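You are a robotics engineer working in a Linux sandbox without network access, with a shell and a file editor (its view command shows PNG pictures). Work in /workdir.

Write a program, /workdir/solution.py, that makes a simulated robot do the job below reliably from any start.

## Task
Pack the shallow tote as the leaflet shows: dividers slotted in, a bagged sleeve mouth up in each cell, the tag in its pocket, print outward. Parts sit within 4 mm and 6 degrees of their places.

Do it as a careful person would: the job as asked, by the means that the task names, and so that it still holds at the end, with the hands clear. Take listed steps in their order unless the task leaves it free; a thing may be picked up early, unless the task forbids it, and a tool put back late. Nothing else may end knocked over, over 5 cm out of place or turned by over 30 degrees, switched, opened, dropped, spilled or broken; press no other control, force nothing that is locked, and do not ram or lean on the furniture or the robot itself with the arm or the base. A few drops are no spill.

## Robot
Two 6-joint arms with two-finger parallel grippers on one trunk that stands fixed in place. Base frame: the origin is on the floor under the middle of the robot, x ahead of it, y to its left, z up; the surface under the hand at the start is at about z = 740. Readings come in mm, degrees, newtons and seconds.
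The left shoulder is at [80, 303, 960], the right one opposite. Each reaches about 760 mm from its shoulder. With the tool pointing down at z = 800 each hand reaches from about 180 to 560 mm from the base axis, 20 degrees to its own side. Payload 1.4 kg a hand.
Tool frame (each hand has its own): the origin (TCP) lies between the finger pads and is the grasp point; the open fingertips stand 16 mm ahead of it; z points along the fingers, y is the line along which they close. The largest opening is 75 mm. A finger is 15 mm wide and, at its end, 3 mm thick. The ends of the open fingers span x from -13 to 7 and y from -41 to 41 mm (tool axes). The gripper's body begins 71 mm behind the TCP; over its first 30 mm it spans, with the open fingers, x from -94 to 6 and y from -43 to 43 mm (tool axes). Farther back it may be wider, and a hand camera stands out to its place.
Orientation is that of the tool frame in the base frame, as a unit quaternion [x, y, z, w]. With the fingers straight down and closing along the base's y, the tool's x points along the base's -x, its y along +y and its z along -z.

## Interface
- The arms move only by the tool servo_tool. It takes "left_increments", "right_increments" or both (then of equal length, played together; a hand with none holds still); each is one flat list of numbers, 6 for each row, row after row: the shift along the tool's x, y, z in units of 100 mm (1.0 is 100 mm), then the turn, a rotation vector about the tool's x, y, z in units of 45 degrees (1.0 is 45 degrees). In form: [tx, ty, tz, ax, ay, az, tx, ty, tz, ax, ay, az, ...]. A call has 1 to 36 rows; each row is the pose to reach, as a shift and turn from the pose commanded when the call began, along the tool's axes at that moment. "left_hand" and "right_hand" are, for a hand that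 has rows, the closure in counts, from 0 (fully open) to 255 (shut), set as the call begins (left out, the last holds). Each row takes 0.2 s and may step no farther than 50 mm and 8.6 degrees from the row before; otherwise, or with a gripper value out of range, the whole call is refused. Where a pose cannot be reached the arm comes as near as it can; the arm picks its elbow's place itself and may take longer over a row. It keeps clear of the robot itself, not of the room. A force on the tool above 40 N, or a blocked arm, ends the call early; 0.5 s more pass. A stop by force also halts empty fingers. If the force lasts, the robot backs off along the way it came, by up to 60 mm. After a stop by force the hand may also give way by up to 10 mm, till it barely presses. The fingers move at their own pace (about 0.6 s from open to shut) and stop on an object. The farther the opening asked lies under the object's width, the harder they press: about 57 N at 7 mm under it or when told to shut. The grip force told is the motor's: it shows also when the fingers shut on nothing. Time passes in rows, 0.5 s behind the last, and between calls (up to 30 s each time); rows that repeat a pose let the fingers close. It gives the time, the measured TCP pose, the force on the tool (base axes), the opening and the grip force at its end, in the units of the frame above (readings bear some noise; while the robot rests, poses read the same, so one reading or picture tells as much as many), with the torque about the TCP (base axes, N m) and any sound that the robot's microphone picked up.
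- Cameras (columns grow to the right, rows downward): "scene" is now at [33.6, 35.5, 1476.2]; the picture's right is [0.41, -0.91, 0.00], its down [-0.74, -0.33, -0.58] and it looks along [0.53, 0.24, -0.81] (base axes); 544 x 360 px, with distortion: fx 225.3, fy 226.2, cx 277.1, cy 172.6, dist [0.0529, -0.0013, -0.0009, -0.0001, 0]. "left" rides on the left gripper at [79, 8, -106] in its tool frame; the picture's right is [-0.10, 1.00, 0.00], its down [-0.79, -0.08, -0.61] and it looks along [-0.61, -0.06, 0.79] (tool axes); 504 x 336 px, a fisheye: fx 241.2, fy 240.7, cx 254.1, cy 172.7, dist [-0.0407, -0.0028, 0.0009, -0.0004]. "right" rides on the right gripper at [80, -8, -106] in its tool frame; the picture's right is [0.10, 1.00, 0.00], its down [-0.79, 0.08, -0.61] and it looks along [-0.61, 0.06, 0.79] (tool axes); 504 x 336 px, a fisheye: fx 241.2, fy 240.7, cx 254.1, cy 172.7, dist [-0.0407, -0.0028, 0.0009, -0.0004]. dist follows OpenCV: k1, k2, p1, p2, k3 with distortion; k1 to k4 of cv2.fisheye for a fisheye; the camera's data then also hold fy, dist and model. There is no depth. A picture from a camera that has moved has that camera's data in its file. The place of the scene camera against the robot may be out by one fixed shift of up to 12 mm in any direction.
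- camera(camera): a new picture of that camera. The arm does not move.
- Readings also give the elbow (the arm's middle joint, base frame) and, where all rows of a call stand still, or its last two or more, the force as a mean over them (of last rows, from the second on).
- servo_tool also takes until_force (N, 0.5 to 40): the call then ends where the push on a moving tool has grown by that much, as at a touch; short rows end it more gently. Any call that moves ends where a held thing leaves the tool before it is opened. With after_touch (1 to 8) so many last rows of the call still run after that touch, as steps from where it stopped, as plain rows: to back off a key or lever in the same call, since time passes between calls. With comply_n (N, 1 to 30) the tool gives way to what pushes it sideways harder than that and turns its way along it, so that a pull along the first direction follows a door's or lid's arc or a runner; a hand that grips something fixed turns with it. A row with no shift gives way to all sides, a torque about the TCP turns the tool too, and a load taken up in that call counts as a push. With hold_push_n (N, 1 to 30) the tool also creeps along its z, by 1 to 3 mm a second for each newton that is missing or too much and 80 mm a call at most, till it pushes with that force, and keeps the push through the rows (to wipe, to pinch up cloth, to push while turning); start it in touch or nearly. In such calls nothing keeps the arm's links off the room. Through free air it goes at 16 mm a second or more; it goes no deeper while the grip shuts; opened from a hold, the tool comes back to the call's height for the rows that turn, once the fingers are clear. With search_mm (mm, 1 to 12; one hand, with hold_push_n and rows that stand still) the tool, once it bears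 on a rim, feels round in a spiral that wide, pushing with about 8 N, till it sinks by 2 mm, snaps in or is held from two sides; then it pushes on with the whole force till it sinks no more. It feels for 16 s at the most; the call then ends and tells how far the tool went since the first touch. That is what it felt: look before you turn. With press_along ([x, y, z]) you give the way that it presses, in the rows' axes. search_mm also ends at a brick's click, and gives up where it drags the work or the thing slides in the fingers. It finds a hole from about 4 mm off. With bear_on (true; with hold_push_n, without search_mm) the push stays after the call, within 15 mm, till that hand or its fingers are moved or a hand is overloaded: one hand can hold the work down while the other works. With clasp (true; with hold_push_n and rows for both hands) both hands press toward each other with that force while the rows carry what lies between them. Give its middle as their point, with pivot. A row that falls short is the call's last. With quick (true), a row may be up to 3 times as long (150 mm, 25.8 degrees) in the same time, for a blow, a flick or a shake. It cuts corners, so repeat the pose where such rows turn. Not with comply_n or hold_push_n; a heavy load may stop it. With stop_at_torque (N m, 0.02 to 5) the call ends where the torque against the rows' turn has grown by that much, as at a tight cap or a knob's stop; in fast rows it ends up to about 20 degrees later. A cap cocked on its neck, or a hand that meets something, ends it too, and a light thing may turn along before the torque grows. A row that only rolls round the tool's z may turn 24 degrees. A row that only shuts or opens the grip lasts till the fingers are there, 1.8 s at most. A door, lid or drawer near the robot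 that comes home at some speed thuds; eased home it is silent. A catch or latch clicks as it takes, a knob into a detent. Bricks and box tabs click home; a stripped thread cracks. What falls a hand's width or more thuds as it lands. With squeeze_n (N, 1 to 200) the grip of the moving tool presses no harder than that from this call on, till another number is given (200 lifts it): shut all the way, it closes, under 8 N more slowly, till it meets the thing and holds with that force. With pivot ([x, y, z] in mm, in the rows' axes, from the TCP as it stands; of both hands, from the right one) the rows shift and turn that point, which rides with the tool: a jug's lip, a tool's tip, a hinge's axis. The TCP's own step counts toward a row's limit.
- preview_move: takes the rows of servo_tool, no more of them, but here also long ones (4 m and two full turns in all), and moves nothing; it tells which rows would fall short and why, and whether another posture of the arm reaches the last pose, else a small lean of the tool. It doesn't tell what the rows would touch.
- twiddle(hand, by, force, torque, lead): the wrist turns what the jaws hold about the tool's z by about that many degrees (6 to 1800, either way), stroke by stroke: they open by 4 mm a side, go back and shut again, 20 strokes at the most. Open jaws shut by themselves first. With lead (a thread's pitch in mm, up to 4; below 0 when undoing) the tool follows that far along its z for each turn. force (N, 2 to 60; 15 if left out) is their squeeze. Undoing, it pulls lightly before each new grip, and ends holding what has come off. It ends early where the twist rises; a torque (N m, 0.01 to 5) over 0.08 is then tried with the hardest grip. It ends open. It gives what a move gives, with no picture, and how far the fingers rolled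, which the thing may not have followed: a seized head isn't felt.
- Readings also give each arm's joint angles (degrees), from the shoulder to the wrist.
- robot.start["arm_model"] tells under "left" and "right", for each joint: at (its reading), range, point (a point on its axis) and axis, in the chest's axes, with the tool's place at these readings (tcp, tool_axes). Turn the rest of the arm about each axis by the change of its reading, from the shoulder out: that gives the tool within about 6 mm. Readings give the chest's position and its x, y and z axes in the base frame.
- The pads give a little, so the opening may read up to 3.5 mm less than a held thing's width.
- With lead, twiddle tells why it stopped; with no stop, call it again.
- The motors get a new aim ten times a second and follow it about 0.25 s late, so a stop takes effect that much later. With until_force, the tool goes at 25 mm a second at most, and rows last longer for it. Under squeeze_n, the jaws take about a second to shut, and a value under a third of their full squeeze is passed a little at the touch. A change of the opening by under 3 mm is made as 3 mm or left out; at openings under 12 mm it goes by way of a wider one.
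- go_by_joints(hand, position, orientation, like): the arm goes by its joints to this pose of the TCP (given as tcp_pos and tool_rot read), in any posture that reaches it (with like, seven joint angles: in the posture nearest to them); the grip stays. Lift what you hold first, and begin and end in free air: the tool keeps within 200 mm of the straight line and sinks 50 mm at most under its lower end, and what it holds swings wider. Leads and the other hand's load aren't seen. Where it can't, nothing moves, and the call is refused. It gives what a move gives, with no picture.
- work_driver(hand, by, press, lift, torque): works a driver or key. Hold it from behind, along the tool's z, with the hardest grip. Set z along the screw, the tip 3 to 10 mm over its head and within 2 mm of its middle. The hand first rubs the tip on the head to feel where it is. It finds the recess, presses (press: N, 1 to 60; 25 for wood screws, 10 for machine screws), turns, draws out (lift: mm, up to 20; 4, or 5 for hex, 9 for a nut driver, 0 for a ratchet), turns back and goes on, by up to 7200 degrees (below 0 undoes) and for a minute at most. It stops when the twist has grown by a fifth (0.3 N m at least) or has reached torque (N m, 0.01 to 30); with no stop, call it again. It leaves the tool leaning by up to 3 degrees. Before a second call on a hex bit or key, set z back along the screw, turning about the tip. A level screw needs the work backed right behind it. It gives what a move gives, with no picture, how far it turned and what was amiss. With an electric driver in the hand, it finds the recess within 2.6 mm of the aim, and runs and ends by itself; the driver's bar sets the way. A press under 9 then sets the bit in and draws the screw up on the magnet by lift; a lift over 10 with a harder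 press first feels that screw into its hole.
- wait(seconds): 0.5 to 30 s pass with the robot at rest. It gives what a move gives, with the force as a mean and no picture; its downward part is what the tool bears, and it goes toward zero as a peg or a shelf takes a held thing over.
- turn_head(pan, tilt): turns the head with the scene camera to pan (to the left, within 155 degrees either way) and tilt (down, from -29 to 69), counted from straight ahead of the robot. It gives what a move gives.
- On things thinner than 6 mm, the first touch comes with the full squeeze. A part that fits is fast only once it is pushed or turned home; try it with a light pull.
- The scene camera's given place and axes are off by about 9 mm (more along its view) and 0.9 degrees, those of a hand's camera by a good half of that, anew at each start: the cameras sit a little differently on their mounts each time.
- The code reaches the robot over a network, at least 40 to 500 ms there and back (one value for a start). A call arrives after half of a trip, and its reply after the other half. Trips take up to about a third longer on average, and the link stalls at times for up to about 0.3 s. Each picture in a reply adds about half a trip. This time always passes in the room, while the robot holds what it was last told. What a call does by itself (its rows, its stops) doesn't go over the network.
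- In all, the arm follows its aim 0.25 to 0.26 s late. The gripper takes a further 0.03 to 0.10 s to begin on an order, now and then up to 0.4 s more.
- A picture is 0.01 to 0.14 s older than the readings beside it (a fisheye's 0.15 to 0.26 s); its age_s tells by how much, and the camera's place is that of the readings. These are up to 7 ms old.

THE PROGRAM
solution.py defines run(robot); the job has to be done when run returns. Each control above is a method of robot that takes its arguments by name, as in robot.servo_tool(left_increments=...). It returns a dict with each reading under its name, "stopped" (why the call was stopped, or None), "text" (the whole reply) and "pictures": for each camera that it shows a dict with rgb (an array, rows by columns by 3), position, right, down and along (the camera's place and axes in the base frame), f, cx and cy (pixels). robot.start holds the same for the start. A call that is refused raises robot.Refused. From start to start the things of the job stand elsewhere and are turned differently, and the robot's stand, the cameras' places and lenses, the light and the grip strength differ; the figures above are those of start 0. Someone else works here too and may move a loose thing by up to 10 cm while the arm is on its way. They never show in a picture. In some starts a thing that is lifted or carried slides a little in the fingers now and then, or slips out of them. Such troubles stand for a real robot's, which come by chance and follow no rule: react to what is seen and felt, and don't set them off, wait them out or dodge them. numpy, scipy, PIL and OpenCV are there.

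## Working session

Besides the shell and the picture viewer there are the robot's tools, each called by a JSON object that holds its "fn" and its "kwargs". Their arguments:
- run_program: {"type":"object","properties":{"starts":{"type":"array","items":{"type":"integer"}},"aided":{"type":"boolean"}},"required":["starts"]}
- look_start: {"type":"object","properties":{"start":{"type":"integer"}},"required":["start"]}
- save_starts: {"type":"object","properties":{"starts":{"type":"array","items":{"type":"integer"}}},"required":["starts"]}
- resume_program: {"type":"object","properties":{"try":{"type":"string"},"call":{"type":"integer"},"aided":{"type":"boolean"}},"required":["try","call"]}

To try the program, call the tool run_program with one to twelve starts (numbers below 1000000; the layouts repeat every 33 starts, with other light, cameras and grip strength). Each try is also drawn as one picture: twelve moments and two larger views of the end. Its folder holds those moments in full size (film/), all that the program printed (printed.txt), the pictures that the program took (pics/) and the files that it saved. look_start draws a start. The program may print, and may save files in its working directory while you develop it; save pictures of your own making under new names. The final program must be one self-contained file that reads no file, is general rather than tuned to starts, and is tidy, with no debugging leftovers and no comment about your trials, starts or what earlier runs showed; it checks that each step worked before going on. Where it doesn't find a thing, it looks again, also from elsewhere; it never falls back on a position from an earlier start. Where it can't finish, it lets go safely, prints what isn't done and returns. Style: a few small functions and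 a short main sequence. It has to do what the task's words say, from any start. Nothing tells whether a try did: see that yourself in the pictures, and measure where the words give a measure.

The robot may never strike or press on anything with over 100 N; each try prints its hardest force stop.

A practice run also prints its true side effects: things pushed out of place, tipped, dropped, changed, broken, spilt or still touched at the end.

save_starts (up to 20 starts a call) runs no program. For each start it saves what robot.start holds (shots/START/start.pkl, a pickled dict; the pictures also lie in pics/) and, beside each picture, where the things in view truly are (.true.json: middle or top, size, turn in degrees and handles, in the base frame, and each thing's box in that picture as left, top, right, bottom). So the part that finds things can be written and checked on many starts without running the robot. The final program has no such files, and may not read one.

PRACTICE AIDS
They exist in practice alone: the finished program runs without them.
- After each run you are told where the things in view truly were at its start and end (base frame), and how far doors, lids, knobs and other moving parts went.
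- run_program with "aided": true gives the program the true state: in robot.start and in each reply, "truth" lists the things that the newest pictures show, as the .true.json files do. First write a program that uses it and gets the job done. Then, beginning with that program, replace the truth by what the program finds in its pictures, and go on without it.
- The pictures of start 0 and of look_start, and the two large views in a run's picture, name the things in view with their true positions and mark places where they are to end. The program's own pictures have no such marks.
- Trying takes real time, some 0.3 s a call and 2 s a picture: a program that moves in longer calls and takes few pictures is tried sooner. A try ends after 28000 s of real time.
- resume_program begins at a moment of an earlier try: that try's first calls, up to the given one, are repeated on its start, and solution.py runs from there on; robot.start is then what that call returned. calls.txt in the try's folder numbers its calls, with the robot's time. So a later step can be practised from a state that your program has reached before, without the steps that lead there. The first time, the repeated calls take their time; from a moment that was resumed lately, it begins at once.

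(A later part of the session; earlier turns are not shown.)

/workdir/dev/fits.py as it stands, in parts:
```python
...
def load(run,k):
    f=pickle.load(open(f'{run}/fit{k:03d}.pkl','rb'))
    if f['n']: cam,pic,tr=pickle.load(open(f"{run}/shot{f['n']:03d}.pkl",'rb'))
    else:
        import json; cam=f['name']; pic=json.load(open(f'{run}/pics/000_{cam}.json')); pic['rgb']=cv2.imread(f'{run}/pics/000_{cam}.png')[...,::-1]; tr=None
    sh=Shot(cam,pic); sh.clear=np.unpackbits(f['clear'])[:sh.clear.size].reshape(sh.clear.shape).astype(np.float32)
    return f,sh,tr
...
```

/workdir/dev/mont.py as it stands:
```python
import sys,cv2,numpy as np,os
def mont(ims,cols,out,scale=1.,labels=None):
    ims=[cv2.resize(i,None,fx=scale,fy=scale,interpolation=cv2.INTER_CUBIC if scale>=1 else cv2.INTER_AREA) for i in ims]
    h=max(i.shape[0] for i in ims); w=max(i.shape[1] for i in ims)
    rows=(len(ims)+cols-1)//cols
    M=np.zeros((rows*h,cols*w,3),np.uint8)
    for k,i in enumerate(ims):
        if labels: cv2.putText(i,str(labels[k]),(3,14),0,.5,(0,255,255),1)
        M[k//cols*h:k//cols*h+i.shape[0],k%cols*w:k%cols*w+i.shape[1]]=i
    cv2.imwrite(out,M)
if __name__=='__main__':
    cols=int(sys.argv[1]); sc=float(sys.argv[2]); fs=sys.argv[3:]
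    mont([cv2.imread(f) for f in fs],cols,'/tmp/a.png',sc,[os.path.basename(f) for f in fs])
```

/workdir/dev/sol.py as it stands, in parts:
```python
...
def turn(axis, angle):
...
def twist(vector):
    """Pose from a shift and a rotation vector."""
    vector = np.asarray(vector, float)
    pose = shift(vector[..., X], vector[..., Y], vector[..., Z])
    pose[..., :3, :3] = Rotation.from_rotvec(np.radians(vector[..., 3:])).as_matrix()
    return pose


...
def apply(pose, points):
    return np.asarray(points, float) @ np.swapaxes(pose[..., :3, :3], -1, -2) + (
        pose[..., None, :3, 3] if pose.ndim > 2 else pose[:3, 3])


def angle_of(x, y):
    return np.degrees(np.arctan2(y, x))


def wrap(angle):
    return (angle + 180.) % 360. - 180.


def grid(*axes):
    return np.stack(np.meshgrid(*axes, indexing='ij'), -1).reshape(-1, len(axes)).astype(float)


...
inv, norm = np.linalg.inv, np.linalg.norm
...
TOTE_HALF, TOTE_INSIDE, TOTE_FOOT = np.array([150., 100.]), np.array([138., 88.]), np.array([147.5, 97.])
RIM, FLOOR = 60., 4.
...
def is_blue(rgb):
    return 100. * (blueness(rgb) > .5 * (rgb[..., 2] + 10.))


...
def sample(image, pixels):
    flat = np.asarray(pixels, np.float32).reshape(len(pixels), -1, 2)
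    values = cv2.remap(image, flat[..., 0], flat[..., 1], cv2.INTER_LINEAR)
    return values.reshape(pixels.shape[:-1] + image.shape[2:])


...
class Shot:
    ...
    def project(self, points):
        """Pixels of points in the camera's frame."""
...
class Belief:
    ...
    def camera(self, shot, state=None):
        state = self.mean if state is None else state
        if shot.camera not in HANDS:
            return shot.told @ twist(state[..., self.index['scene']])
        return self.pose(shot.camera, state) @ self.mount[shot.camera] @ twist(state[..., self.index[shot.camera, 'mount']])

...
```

View /tmp/a.png

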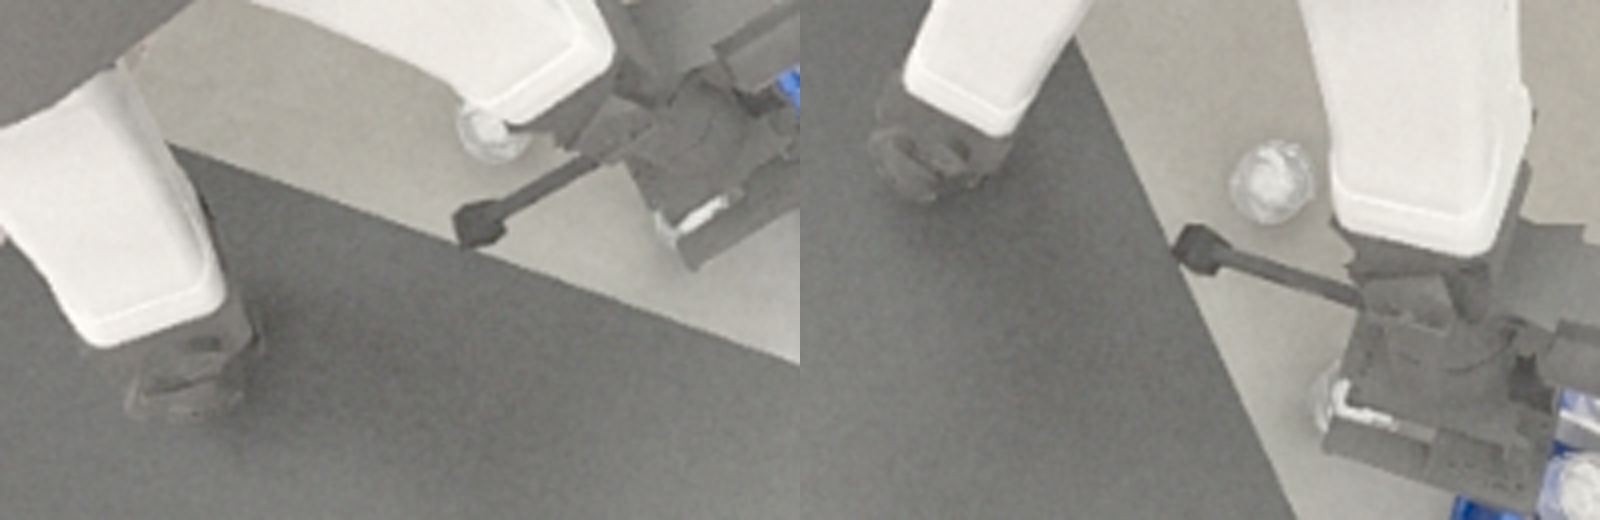

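```bash
cd /workdir; sed -n 20,45p runs/010_start0/log.txt; python dev/fits.py 010_start0 2 1.5 8 9; python - <<'E'
import pickle,glob
for f in sorted(glob.glob('runs/010_start0/shot*.pkl'))[:7]:
    c,p,tr=pickle.load(open(f,'rb')); print(f,c,[(t['centre'],t['yaw']) for t in tr if 'blue tote' in t['name']])
E
sed -n 405,432p runs/010_start2/log.txt; grep -n "drag_tote\|plan_drag" runs/010_start2/log.txt
```

```text
[13 t31] mv l 3 [322 219 772] miss [-0.6 0.3 0.3] [0.1 -0.1 0] room 133 w 69.9 
[14 t32] grip left (0.0,) 46.8
[14 t32] == set_down step 0
[15 t36] mv l 12 [329 299 801] miss [-0.9 1.3 -2.3] [-0.2 0 0.1] room 87 w 46.8 
[16 t37] mv l 4 [329 299 767] miss [-0.3 1.8 3.7] [-0.2 0 -0.2] room 126 w 46.8 c
[17 t38] grip left (np.float64(58.0),) 57.9
[18 t40] mv l 6 [329 300 816] miss [-0.2 -0.1 2.1] [0 -0.1 0] room 121 w 57.9 c
[18 t40] == plan_drag step 0
[18 t40] == drag_tote step 0
[19 t42] grip left (32.0,) 31.8
[20 t45] mv l 9 [450 254 842] miss [0.4 0.9 -0.6] [0 0.1 -0.2] room 57 w 31.8 
[21 t45] f8 l tote FAIL 25 0.00 [7.5 0.6 -3.2 0.2 -0.8 0.2] m2.6 [536.6 143.8 530.4]
[21 t45] f9 l tote ok 89 0.70 [0.6 50.2 6.9 0.8 1.2 0.6] m6.9 [521.8 100.2 531.1]
[22 t48] mv l 11 [434 209 792] miss [2.9 -0.6 20.7] [0.3 -0.6 0.3] room 73 w 31.8 
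[23 t49] grip left (0.0,) 0.0
[23 t49] !! drag_tote the tote's rim was not gripped
[23 t49] == recover step 0
[24 t50] grip left (24.0,) 24.0
[25 t52] mv r 3 [135 -580 990] miss [0.3 -0.4 1.3] [-0.1 -0.2 0.1] room 48 w 75.0 
[26 t57] mv l 21 [135 580 990] miss [1 0.5 -6.4] [-0.1 -0.5 0] room 48 w 24.0 
[28 t58] f10 s tote ok 174 0.99 [0.1 2.7 0.8 0 -0.1 0] m0.5 [514.9 87.3 169.7]
[28 t58] f11 s stand ok 396 0.66 [0.8 -1.5 0.2 0 0 -0.1] m0.2 [507.6 -180.6 7.8]
[28 t58] == plan_drag step 0
[28 t58] == drag_tote step 0
[29 t60] grip right (32.0,) 32.1
[30 t66] mv r 30 [396 14 842] miss [0.8 -0.6 0.5] [-0.1 0 -0.2] room 48 w 32.1 
runs/010_start0/shot004.pkl scene [([538.0, 149.0, 770.0], 170.0)]
runs/010_start0/shot006.pkl left [([538.0, 149.0, 770.0], 170.0)]
runs/010_start0/shot010.pkl left [([519.0, 90.0, 770.0], 170.0)]
runs/010_start0/shot012.pkl left [([519.0, 90.0, 770.0], 170.0)]
runs/010_start0/shot021.pkl left [([519.0, 90.0, 770.0], 170.0)]
runs/010_start0/shot028.pkl scene [([518.0, 93.0, 770.0], 169.0)]
runs/010_start0/shot031.pkl right [([518.0, 93.0, 770.0], 169.0)]
[319 t466] f154 l part ok 79 0.76 [0 -0.7 -0.6 0.1 0 0] m0.8 at [554.8 359.2 769.2] err [-4 3 -1] tilt 0/0
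[320 t468] mv l 4 [555 359 771] miss [2.1 0.2 1.5] [-0.1 -0.4 0.1] room 94 w 69.9 
[321 t469] mv l 1 [555 359 771] miss [1.9 0.7 1.5] [-0.2 -0.4 0] room 96 w 69.9 
[322 t470] grip left (0.0,) 47.0
[322 t470] == set_in_cell step 11
[323 t474] mv l 14 [488 214 845] miss [-5.3 1.1 -6.3] [0.6 0.8 -0.4] room 72 w 47.0 
[324 t474] f155 l tote ok 132 0.99 [1 0.8 -1.2 0.1 -0.1 -0.1] m1.1 [462.2 105.7 100.7]
[324 t474] f156 l part ok 57 0.75 [-0.7 -0.1 0 -0.1 -0.3 0] m0.5 seat [-3.2 -4.3 62.8 -0.7 0.3 0.2] err [-3 -7 1] tilt 1/1
[325 t476] mv l 8 [488 214 781] miss [-0.8 0.4 -2.4] [0.6 0.5 -0.5] room 120 w 47.0 
[326 t476] f157 l tote ok 102 0.95 [-1.5 1 -0.6 0.1 -0.1 0] m2.1 [462.4 105 100.7]
[327 t478] mv l 1 [488 213 781] miss [-0.3 0.4 -2.1] [0.2 0.2 0] room 131 w 47.0 
[328 t478] f158 l tote ok 104 0.96 [-0.7 0.2 0 0 -0.1 -0.1] m1.4 [462.5 104.7 100.7]
[329 t479] mv l 1 [488 213 781] miss [-0.3 -0.6 -0.4] [0 0.1 0.2] room 131 w 47.0 
[330 t479] f159 l tote ok 111 1.00 [-0.6 0.4 0 0 -0.1 -0.1] m1.4 [462.6 104.4 100.6]
[331 t480] mv l 3 [488 212 774] miss [-0.3 -0.3 3.1] [-0.4 0 0] room 131 w 47.0 c
[332 t481] grip left (np.float64(58.0),) 57.8
[333 t483] mv l 7 [488 212 832] miss [1.5 -0.5 3.6] [-0.7 -0.4 0.2] room 121 w 57.8 c
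[334 t483] f160 l tote ok 126 0.96 [1.8 -0.1 -0.8 0.1 -0.1 0.1] m1.5 [462.5 104.9 100.6]
[334 t483] f161 l part ok 44 0.83 [1.8 -0.4 0.3 0 0 0] m0.7 seat [1.8 -0.4 0.2 0 0 0] err [-3 -9 0] tilt 0/0
[334 t483] == plan_drag step 12
[334 t483] !! plan_drag the tote cannot be brought within reach
[334 t483] == recover step 12
[335 t485] mv r 3 [135 -580 990] miss [-1.1 0.3 -1.1] [-0.1 0.1 0] room 48 w 24.0 
[336 t491] mv l 23 [135 580 990] miss [-0.4 -0.4 -5.5] [1 0.4 0.1] room 48 w 57.8 
[338 t492] f162 s tote ok 176 0.97 [-0.5 -7.4 0.1 0 0 -0.4] m0.7 [462.5 105.9 100.6]
[338 t492] f163 s stand ok 214 0.86 [-0.3 0.2 0.5 -0.1 0 0] m0.4 [511.1 -202.5 354.6]
[338 t492] == plan_drag step 12
[338 t492] !! plan_drag the tote cannot be brought within reach
13:[7 t22] == plan_drag step 0
14:[7 t22] == drag_tote step 0
94:[68 t102] == plan_drag step 2
108:[79 t121] == plan_drag step 2
109:[79 t121] == drag_tote step 2
183:[133 t201] == plan_drag step 4
184:[133 t201] == drag_tote step 4
424:[334 t483] == plan_drag step 12
425:[334 t483] !! plan_drag the tote cannot be brought within reach
431:[338 t492] == plan_drag step 12
432:[338 t492] !! plan_drag the tote cannot be brought within reach
438:[342 t496] == plan_drag step 12
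439:[342 t496] !! plan_drag the tote cannot be brought within reach
445:[346 t500] == plan_drag step 12
446:[346 t500] !! plan_drag the tote cannot be brought within reach
452:[350 t505] == plan_drag step 12
453:[350 t505] !! plan_drag the tote cannot be brought within reach
```

View /tmp/a.png

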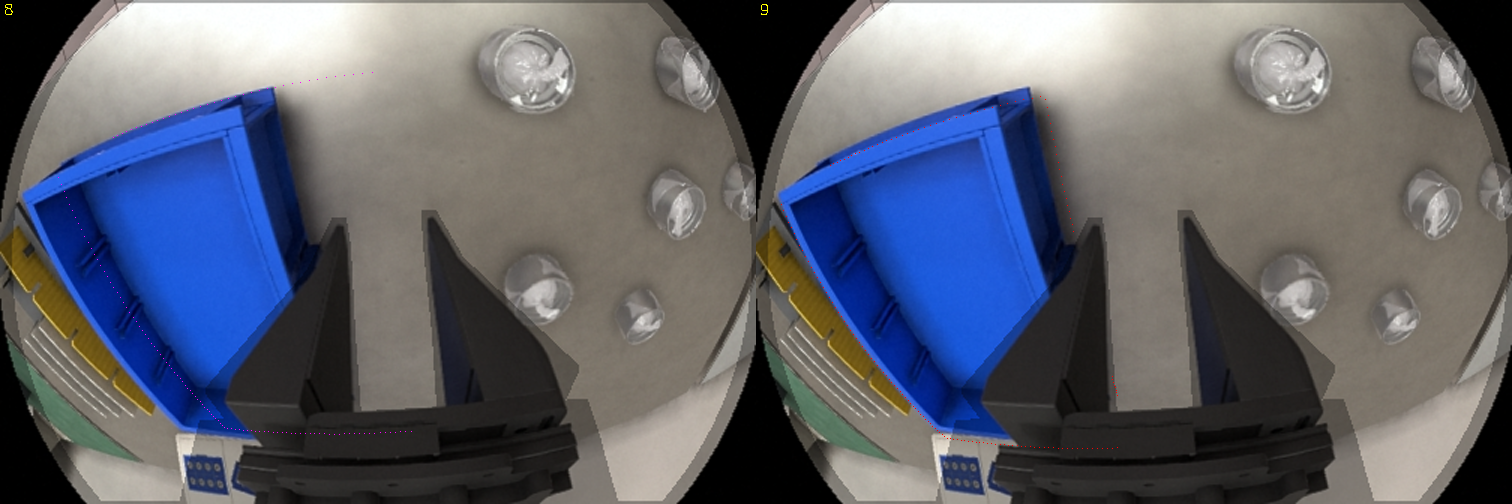

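View /workdir/runs/010_start2/film.png

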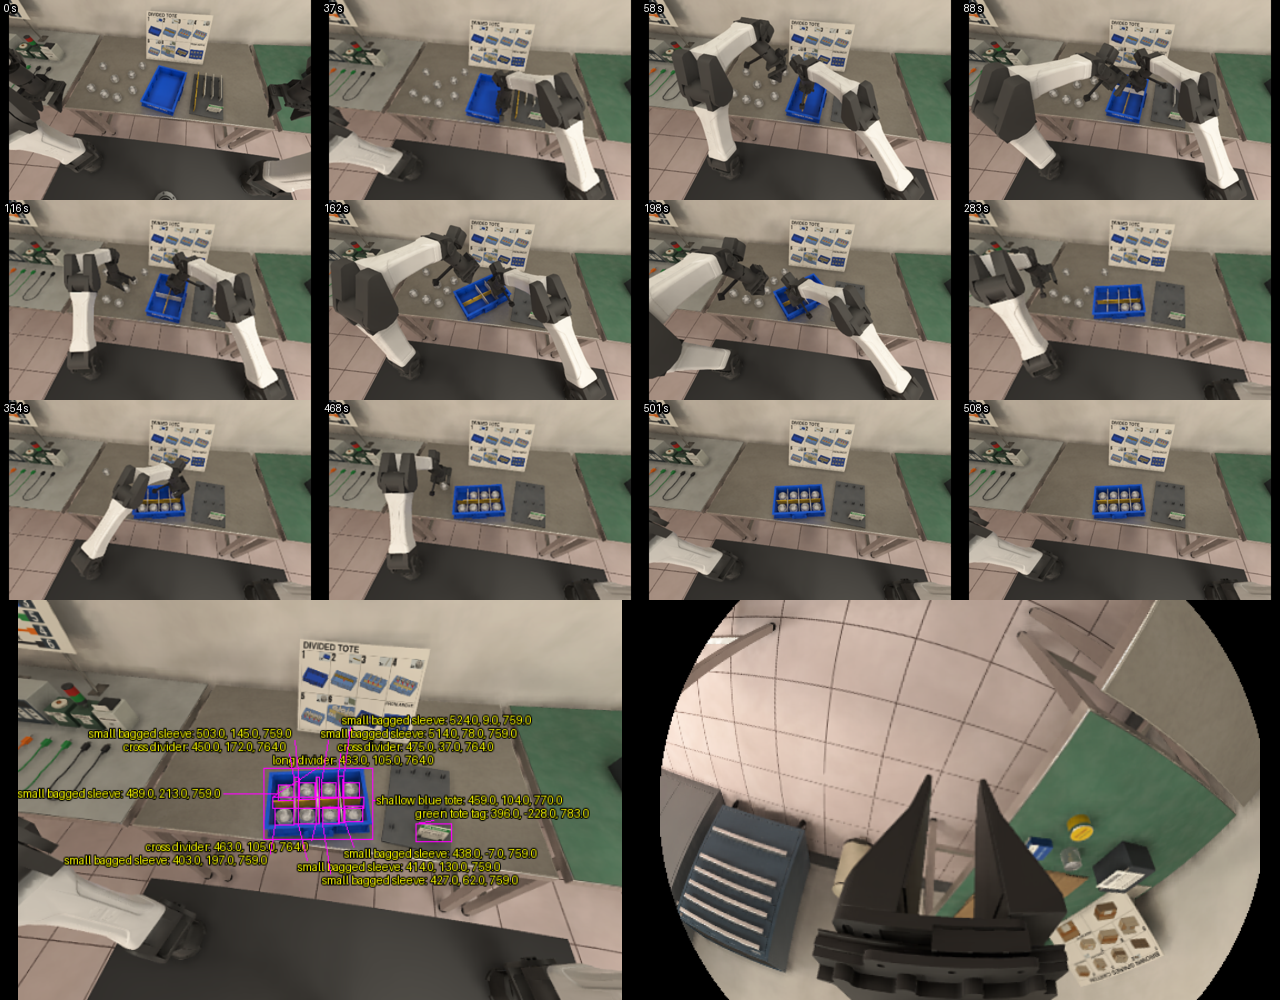

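```bash
cd /workdir; sed -n 1,26p runs/010_start2/log.txt; python - <<'E'
import pickle,glob
for f in sorted(glob.glob('runs/010_start2/shot*.pkl'))[:3]:
    c,p,tr=pickle.load(open(f,'rb')); print(f,c,[(t['centre'],t['yaw']) for t in tr if 'blue tote' in t['name']])
E
python dev/fits.py 010_start2 2 4:200 3 5; cat dev/t_survey.py dev/data.py dev/truth.py; ls shots | wc -l
```

```text
[0 t0] f1 r right ok 76 0.84 [-2.8 -3.9 2 0.2 -0.3 0.1] m1.5 
[0 t0] f2 l left ok 85 0.94 [-5.5 0 7.2 0.2 0.1 -0.2] m1.5 
[0 t0] == recover step 0
[1 t4] mv r 13 [135 -580 990] miss [0.6 1.2 0.9] [-0.2 0 -0.2] room 39 w 75.1 
[2 t7] mv l 13 [135 580 990] miss [-0.1 -2.5 -1.6] [0.2 0.6 0.1] room 39 w 75.1 
[4 t8] f3 s tote ok 174 0.99 [3.1 1.3 -1.7 -0.1 0.3 0.2] m0.7 [523.1 53.9 347.1]
[4 t8] f4 s stand ok 415 0.75 [2.3 -0.9 1.7 -0.3 -0.1 -0.3] m0.6 [523.4 -208.9 354]
[4 t8] pocket scene -358
[5 t15] mv l 28 [534 162 885] miss [2 2.8 -1.6] [-0.4 0.2 0.1] room 18 w 75.1 
[6 t15] f5 l tote ok 153 0.94 [-9.2 -1 -1.8 0.8 -1.5 -2] m2.2 [512 58 347.3]
[6 t15] pocket left 0
[7 t22] mv l 27 [135 580 990] miss [1.1 2.3 2.5] [-0.2 -0.6 0.1] room 18 w 75.1 
[7 t22] == plan_drag step 0
[7 t22] == drag_tote step 0
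[8 t24] grip right (32.0,) 32.1
[9 t30] mv r 28 [390 -11 842] miss [0.3 -2.8 -2] [0.3 0 -0.1] room 42 w 32.1 
[10 t30] f6 r tote ok 115 0.95 [9.2 -5 0.6 -0.1 -1 1.4] m0.9 [512.6 59.4 527.4]
[11 t32] mv r 7 [391 -10 792] miss [0.5 -1.3 1.5] [0 0 0.1] room 56 w 32.1 
[12 t34] grip right (0.0,) 11.3
[13 t38] mv r 16 [385 -41 792] miss [5.9 8.2 0.1] [-1.8 -0.6 1.8] room 66 w 11.1 c
[14 t38] grip right (32.0,) 32.1
[15 t41] mv r 7 [388 -37 841] miss [-0.7 1 -2.5] [-0.1 0 0] room 71 w 32.1 c
[16 t41] f7 r tote ok 88 1.00 [1.3 0.2 -0.1 0 0 0.1] m0.2 [505.4 49.3 173.1]
[16 t41] == take_flat step 0
[17 t42] grip right (24.0,) 24.3
[18 t44] mv r 8 [491 -131 829] miss [-1 0.2 -0.8] [-0.3 0.1 0.3] room 54 w 24.3 
runs/010_start2/shot004.pkl scene [([509.0, 57.0, 770.0], -13.0)]
runs/010_start2/shot006.pkl left [([509.0, 57.0, 770.0], -13.0)]
runs/010_start2/shot010.pkl right [([509.0, 57.0, 770.0], -13.0)]
def run(robot):
    belief = Belief(robot.start)
    arms = {h: Arm(robot, belief, h) for h in HANDS}
    for h in HANDS:
        sh = Shot(h, robot.start['pictures'][h]); belief.observe(sh, h, finger_model(arms[h].opening), sh.clear, .5)
        arms[h].rest()
    robot.turn_head(pan=8, tilt=56)
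    robot.camera(camera='scene')
    for az in (-25, 10):
        arms['left'].travel(from_polar('left', [az, 300, 1010, 0, 0, 12])); robot.camera(camera='left')
    arms['right'].travel(from_polar('right', [10, 300, 1000, 0, 0, 8])); robot.camera(camera='right')
import pickle,glob,re,numpy as np
L=pickle.load(open('/workdir/dev/layouts.pkl','rb'))
def shots(run): return [pickle.load(open(f,'rb')) for f in sorted(glob.glob(run+'/shot*.pkl'))]
def number(run): return int(re.findall(r'start(\d+)',run)[0])
SURVEYS=sorted(glob.glob('/workdir/runs/00[78]_start*'))
import json,pickle,numpy as np
def things(s):
    th={}
    for c in ['scene','left','right']:
        for t in json.load(open(f'/workdir/shots/{s}/pics/000_{c}.true.json'))['things']: th[(t['name'],tuple(t['centre']))]=t
    return list(th.values())
def named(th,n): return [t for t in th if n in t['name']]
def start(s): return pickle.load(open(f'/workdir/shots/{s}/start.pkl','rb'))
33
```

View /tmp/a.png

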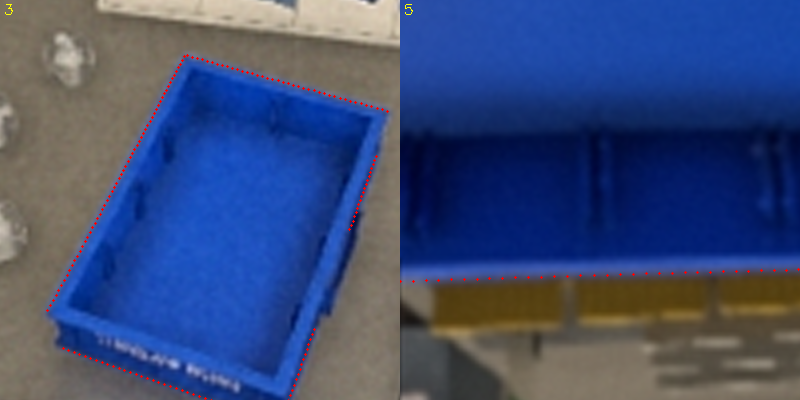

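```bash
cd /workdir; cat > dev/t_pocket.py <<'E'
import sys,pickle,glob; sys.path.insert(0,'/workdir/dev')
from fits import *
def evidence(shot, pose, y=105., z0=8., margin=1.5):
    eye, out = inv(pose)[:3, 3], []
    for side in (-1, 1):
        points = grid(np.arange(-36., 37., 3.), [y * side], np.arange(z0, 51., 3.))
        rays = points + (eye - points) * np.linspace(-.4, .6, 200)[:, None, None]
        half = TOTE_FOOT + margin + (TOTE_HALF - TOTE_FOOT) * rays[..., 2:] / RIM
        behind = ((abs(rays[..., :2]) < half).all(-1) & (abs(rays[..., Z] - RIM / 2) < RIM / 2 + 1.)).any(0)
        pixels = shot.project(apply(pose, points))
        seen = ~behind & (sample(shot.clear, pixels) > .99)
        out.append((int(seen.sum()), round(float((seen * sample(is_blue(shot.rgb).astype(np.float32), pixels)).sum() / max(seen.sum(), 1)))))
    return out
if __name__=='__main__':
  for run in sorted(glob.glob('/workdir/runs/0[01][09]_start*')):
    rows=[]
    for k in range(1,len(glob.glob(run+'/fit*.pkl'))+1):
        f,sh,tr=load(run,k)
        if f['name']!='tote' or not f['ok'] or f['done']>4: continue
        to=[t for t in tr if 'blue tote' in t['name']]
        if not to: continue
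        pose=f['pose']@twist(f['fit'][0])
        if abs(wrap(angle_of(*f['tote'][:2,0])-to[0]['yaw']))>90: pose=pose@turn(Z,180)
        eye=inv(pose)[:3,3]
        e=evidence(sh,pose)
        if e[0][0]+e[1][0]>0: rows.append('%d%s eye%s %s'%(k,sh.camera[0],eye.round().astype(int).tolist(),e))
    print(run); print('\n'.join(rows[:14]))
E
python dev/t_pocket.py
```

```text
/workdir/runs/009_start1
3s eye[58, -285, 734] [(175, 95), (0, 0)]
5l eye[-14, -234, 194] [(25, 0), (0, 0)]
6r eye[148, 152, 194] [(0, 0), (150, 0)]
9l eye[-306, -93, 330] [(375, 46), (0, 0)]
13l eye[-305, -94, 330] [(375, 48), (0, 0)]
17l eye[-305, -95, 329] [(375, 49), (0, 0)]
21l eye[-306, -95, 329] [(375, 49), (0, 0)]
25l eye[-306, -96, 328] [(375, 47), (0, 0)]
27l eye[-306, -96, 328] [(375, 51), (0, 0)]
30r eye[4, -102, 214] [(375, 100), (0, 0)]
31l eye[-258, -80, 290] [(250, 59), (0, 0)]
33r eye[3, -105, 201] [(204, 100), (0, 0)]
35l eye[-257, -80, 290] [(250, 61), (0, 0)]
37r eye[4, -106, 191] [(214, 100), (0, 0)]
/workdir/runs/010_start0
3s eye[480, 217, 734] [(0, 0), (275, 10)]
5l eye[36, -228, 190] [(25, 100), (0, 0)]
10s eye[465, 162, 736] [(25, 26), (375, 1)]
12r eye[202, 108, 178] [(0, 0), (375, 0)]
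13r eye[205, 106, 180] [(0, 0), (375, 0)]
18s eye[443, 99, 738] [(2, 14), (0, 0)]
19l eye[77, -260, 284] [(25, 100), (0, 0)]
27s eye[443, 96, 737] [(35, 6), (0, 0)]
28l eye[76, -261, 284] [(25, 100), (0, 0)]
33r eye[-7, 164, 171] [(0, 0), (21, 0)]
34r eye[-7, 164, 171] [(0, 0), (22, 0)]
35s eye[443, 96, 737] [(0, 0), (375, 0)]
36l eye[187, -129, 248] [(375, 97), (0, 0)]
41r eye[-7, 171, 137] [(0, 0), (50, 0)]
/workdir/runs/010_start14
3s eye[28, 491, 744] [(0, 0), (50, 2)]
6r eye[-9, 238, 187] [(0, 0), (25, 4)]
10s eye[27, 496, 741] [(0, 0), (48, 1)]
11l eye[89, 268, 294] [(0, 0), (50, 1)]
18s eye[28, 496, 741] [(0, 0), (50, 1)]
19l eye[89, 268, 294] [(0, 0), (50, 0)]
24r eye[-6, 156, 176] [(0, 0), (1, 0)]
25r eye[-7, 156, 176] [(0, 0), (1, 0)]
26s eye[28, 495, 742] [(0, 0), (50, 2)]
27l eye[274, 62, 293] [(0, 0), (100, 0)]
32r eye[-6, 162, 148] [(0, 0), (33, 0)]
33r eye[-5, 161, 98] [(0, 0), (25, 0)]
35l eye[273, 62, 293] [(0, 0), (100, 0)]
40r eye[-75, 147, 193] [(0, 0), (150, 0)]
/workdir/runs/010_start2
3s eye[-465, -150, 733] [(375, 68), (25, 14)]
6r eye[-182, -101, 205] [(375, 99), (0, 0)]
7r eye[-189, -107, 206] [(375, 100), (0, 0)]
11s eye[-466, -100, 738] [(0, 0), (8, 0)]
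12l eye[-88, 270, 294] [(0, 0), (50, 0)]
21s eye[-466, -99, 738] [(0, 0), (40, 2)]
22l eye[-87, 270, 294] [(0, 0), (50, 0)]
27r eye[4, -173, 178] [(75, 100), (0, 0)]
28r eye[4, -173, 178] [(75, 100), (0, 0)]
29s eye[-466, -99, 738] [(375, 61), (4, 2)]
30l eye[-201, 130, 253] [(0, 0), (375, 0)]
34r eye[4, -171, 155] [(16, 100), (0, 0)]
35r eye[5, -172, 156] [(23, 100), (0, 0)]
36r eye[7, -172, 156] [(50, 100), (0, 0)]
/workdir/runs/010_start9
3s eye[-110, -377, 738] [(100, 98), (0, 0)]
10s eye[-106, -382, 736] [(100, 98), (0, 0)]
11l eye[-201, -187, 292] [(125, 94), (0, 0)]
19s eye[-106, -382, 737] [(100, 96), (0, 0)]
20l eye[-203, -187, 290] [(125, 96), (0, 0)]
25r eye[12, -115, 228] [(375, 100), (0, 0)]
26r eye[12, -115, 228] [(375, 100), (0, 0)]
27s eye[-106, -381, 737] [(100, 97), (0, 0)]
35r eye[10, -124, 208] [(375, 100), (0, 0)]
36r eye[8, -120, 196] [(375, 100), (0, 0)]
37r eye[8, -117, 151] [(375, 100), (0, 0)]
38s eye[-106, -381, 737] [(100, 96), (0, 0)]
44r eye[78, -118, 226] [(375, 100), (0, 0)]
45r eye[78, -118, 226] [(375, 100), (0, 0)]
```

```bash
cd /workdir; sed -n 262,306p runs/010_start0/log.txt | cut -c1-170; for r in 009_start1 010_start0 010_start14 010_start2 010_start9; do echo $r; awk '/== set_in_cell/{f=1} /== (take|recover|plan|drag)/{f=0} f' runs/$r/log.txt | grep -B3 -A3 "grip left (np\|grip right (np" | grep " mv \|part" | sed 's/.*miss \(\[[^]]*\]\).*/\1/; s/.*seat \(\[[^ ]* [^ ]*\).*/seat \1]\n/' | tr '\n' ' ' | sed 's/  /\n/g'; done
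```

```text
[197 t306] mv l 7 [415 85 830] miss [3.9 -1.2 4.1] [-0.2 -1.3 0.2] room 161 w 57.9 c
[198 t306] f108 l tote ok 85 1.00 [-0.7 -0.4 0.5 0 0.1 0.1] m0.6 [463.2 112 154.7]
[198 t306] f109 l part ok 68 0.87 [0.2 0.5 -0.4 0 0.1 0] m0.7 seat [0.1 0.6 -0.3 0 0 0] err [0 0 0] tilt 0/0
[198 t306] == take_sleeve step 7
[199 t308] grip left (70.0,) 69.9
[200 t312] mv l 16 [420 488 832] miss [4.9 0.2 3.8] [0.8 -0.7 -0.3] room 146 w 69.9 
[201 t312] f110 l part ok 88 0.85 [-10.5 4.9 -2.1 0.4 0.3 0] m1.8 at [410 487.3 769] err [-9 5 -1] tilt 0/0
[202 t314] mv l 6 [410 487 793] miss [2.1 -1.3 -0.3] [0.6 -0.2 -0.2] room 147 w 69.9 
[203 t314] f111 l part ok 93 0.87 [-0.4 -0.1 -0.9 0.1 -0.3 0] m1.3 at [409.7 487 768.4] err [-9 5 -2] tilt 0/1
[204 t315] mv l 3 [410 487 770] miss [0.9 -1.7 -0.2] [0.3 -0.1 0] room 143 w 69.9 
[205 t317] grip left (0.0,) 47.1
[205 t317] == set_in_cell step 7
[206 t321] mv l 17 [350 116 843] miss [-2.7 1.2 -6.4] [0.1 1.2 -0.2] room 113 w 46.8 
[207 t321] f112 l tote ok 113 1.00 [-2.2 2.1 1.4 0.2 0.2 -0.2] m1.6 [463.3 111.5 154.8]
[207 t321] f113 l part ok 56 0.74 [-0.2 -0.1 -3.1 -0.1 -1.2 0] m1.5 seat [-5.1 0.1 57.4 -0.1 0.3 0.4] err [0 -1 0] tilt 1/0
[208 t324] mv l 8 [350 116 782] miss [-1.8 -0.3 -0.6] [0 0.5 0.1] room 114 w 46.8 
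[209 t324] f114 l tote ok 99 0.87 [-1.9 1.3 1.1 0.1 0.1 -0.2] m1.8 [463.5 111 154.7]
[210 t325] mv l 1 [351 115 782] miss [-0.9 0.5 -0.7] [-0.1 0.1 0] room 114 w 46.8 
[211 t325] f115 l tote ok 104 1.00 [-0.5 -0.2 0.9 0 0.1 0.1] m1.3 [463.5 111.1 154.8]
[212 t326] mv l 1 [350 115 782] miss [-1.1 0.8 -1.2] [0 0.3 0] room 114 w 46.8 
[213 t326] f116 l tote ok 103 0.98 [-0.1 -0.2 0 0 0 0] m0.7 [463.7 111 154.8]
[214 t327] mv l 1 [351 115 782] miss [-0.7 1 -0.2] [0 0.2 0] room 114 w 46.8 
[215 t328] mv l 3 [351 115 775] miss [1.6 -1.3 2.6] [-0.1 -0.5 0] room 113 w 46.8 c
[216 t329] grip left (np.float64(58.0),) 57.9
[217 t332] mv l 7 [353 114 832] miss [4.1 -2.6 3.2] [-0.1 -1.2 0.2] room 115 w 57.9 c
[218 t332] f117 l tote ok 102 1.00 [0 0.6 0.8 0.1 0.1 0] m1.1 [463.3 111.1 154.8]
[218 t332] f118 l part ok 53 1.00 [3.5 1 -0.2 0 0 0] m1.3 seat [3.4 1 -0.2 0 0 0] err [0 0 0] tilt 0/0
[219 t334] mv l 8 [353 114 775] miss [3.1 -2.3 4.5] [0 -0.8 0.1] room 112 w 57.9 
[220 t336] grip left (0.0,) 46.8
[221 t337] mv l 2 [353 113 783] miss [-0.5 1.4 0] [-0.1 0.2 0.1] room 111 w 46.8 
[222 t337] f119 l tote ok 103 0.97 [-1.2 -0.3 0.7 0 0.1 0] m0.9 [463.5 111 154.8]
[223 t338] mv l 1 [353 113 783] miss [-2.4 0.7 -1] [0.1 0.2 0.1] room 111 w 46.8 
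[224 t338] f120 l tote ok 100 0.95 [-0.1 0.6 0 0.1 0 0] m0.8 [463.5 110.8 154.8]
[225 t339] mv l 1 [353 112 783] miss [-1.9 1.4 -1.3] [0 0.3 0] room 111 w 46.8 
[226 t339] f121 l tote ok 98 0.93 [-0.1 -0.4 0 0 0 0] m0.9 [463.8 110.8 154.8]
[227 t340] mv l 1 [354 112 783] miss [1.4 -0.8 0.9] [0 -0.2 0.1] room 111 w 46.8 
[228 t342] mv l 3 [354 112 776] miss [2 -1.7 2.4] [0 -0.2 0] room 110 w 46.8 c
[229 t343] grip left (np.float64(58.0),) 57.6
[230 t345] mv l 7 [356 110 834] miss [3 -1.6 2.4] [-0.1 -1.1 0] room 113 w 57.6 c
[231 t345] f122 l tote ok 100 1.00 [0.4 0.4 0.5 0.1 0 0] m1.0 [463.4 111 154.8]
[231 t345] f123 l part ok 53 1.00 [3.7 0.8 -0.2 0 0 0] m1.3 seat [3.6 0.8 -0.2 0 0 0] err [0 -1 0] tilt 0/0
[232 t347] mv l 8 [353 113 775] miss [6.5 -4.5 18] [-0.1 -1.8 0.1] room 112 w 57.6 
[233 t349] grip left (0.0,) 0.0
[233 t349] !! set_in_cell the sleeve was not gripped
[233 t349] == recover step 7
009_start1
seat [0.3 0.1]
[0.9 -0.6 2.1] [3.3 -2.4 3.5] seat [1.7 0.5]
seat [-0.7 0]
[0.7 -0.8 2.5] [4.3 -2.3 3.5] seat [0.3 -0.8]
seat [-0.5 -1.1]
[2.2 -1.8 2.2] [4 -4.2 6.2] seat [3.3 0.1]
seat [0.1 0.5]
[1.7 -0.3 3.3] [2.8 -5 3.9] seat [-0.3 -0.5]
seat [0.5 0.8]
[-0.9 -0.6 1.9] [1.7 -0.8 2.8] seat [1.1 -0.2]
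seat [0 -0.7]
[0.7 -0.4 2.3] [3.1 -2.8 2.1] seat [0.2 0.7]
seat [-0.2 -0.3]
[0.5 -1.8 2.6] [1.3 -1.5 0.8] seat [0.3 2.2]
seat [1.8 -0.4]
[1.3 0.6 0] [1.6 -1.4 2.7] [3.2 -3.5 5.1] seat [-2.6 2]
010_start0
[0.6 -0.9 0.2] [1.1 -0.5 3.1] [2.5 -2.5 1.9] seat [1.6 0.9]
[-0.6 -0.6 -1.4] [1.2 -0.9 2.8] [2 -1.8 2.1] seat [1.3 -0.2]
[0.6 -0.1 0.2] [0.5 -0.1 2.4] [3.9 -1.2 4.1] seat [0.1 0.6]
[-0.7 1 -0.2] [1.6 -1.3 2.6] [4.1 -2.6 3.2] seat [3.4 1]
[1.4 -0.8 0.9] [2 -1.7 2.4] [3 -1.6 2.4] seat [3.6 0.8]
010_start14
[-0.4 0.1 -0.3] [1.6 0.3 2.7] [2.4 -2 2.6] seat [2.3 -0.8]
[-0.7 0.1 -0.4] [-1.4 1.3 2.7] [2.7 -2.1 3.6] seat [0.3 0.8]
[0.5 -0.3 0.3] [0.4 0.2 2.9] [2 -1.1 3.2] seat [0.1 -0.1]
[0.3 -0.5 -0.4] [0.1 -1 2.5] [1.8 -0.3 1.7] seat [-0.5 -1]
[-0.5 0.4 -3.1] [1.2 -0.5 2.5] [3.5 -0.5 3.7] seat [0.1 -1.2]
[0.2 1.5 -0.3] [0.2 0.3 3.2] [3.2 -1.3 5.2] seat [1.6 1.2]
[0 0 -1] [1.7 0.5 2.4] [4.2 -2.4 4.1] seat [1.8 0.2]
[-1.1 0 -2.2] [2.2 -1 3.6] [4.8 -2.2 6.9] seat [1 -1.2]
[-0.7 -0.3 -3.2] [0.1 -0.6 2.9] [2.1 -1.2 3.1] seat [-0.8 -0.3]
010_start2
[-0.7 0.1 -1.3] [0.8 -0.1 3.7] [3 -1.4 3.8] seat [1.9 -0.1]
[-0.1 0.8 -1.5] [1.5 -0.6 3.6] [1.6 -1.5 4.2] seat [0.8 1.9]
[-1.5 0 -0.4] [0.5 0.2 3.4] [1.9 -1.9 2.4] seat [-0.3 0.3]
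[0.3 0.9 -0.2] [1.1 -0.4 3.3] [0.6 0 2.4] seat [1.3 1.5]
[-0.7 0.2 -1.2] [-0.6 0.6 3.9] [3.8 -1.7 5.7] seat [1 -1.6]
[-0.8 0.1 -1] [-0.4 -0.3 3.6] [4.4 -1.7 5.9] seat [0.6 -0.2]
[-1 0.2 -1.5] [1.2 -0.9 3.7] [3.4 -0.4 4.1] seat [1.9 1.1]
[-0.3 -0.6 -0.4] [-0.3 -0.3 3.1] [1.5 -0.5 3.6] seat [1.8 -0.4]
010_start9
[0.1 -0.6 -1.1] [0 1 2.9] [-0.2 0 2.7] seat [0 -1.2]
[1 0.3 1.3] [0.5 -0.3 3.3] [2.3 -0.2 1.6] seat [1.5 -0.1]
[-0.7 0.7 -1] [0.6 -0.7 2.8] [0.3 0.6 3.5] seat [0.7 -0.9]
[-1.8 1.1 -1.8] [0.9 -0.1 3.3] [2.7 -0.9 3.9] seat [0.7 -1.6]
[-0.3 -0.2 -1.1] [0.1 0.4 2.8] [0.5 -1.3 4.6] seat [-1.1 -0.3]
[0.1 -0.5 -1.1] [0.7 -0.1 3.8] [1.5 -2 3] seat [0.6 0.3]
```

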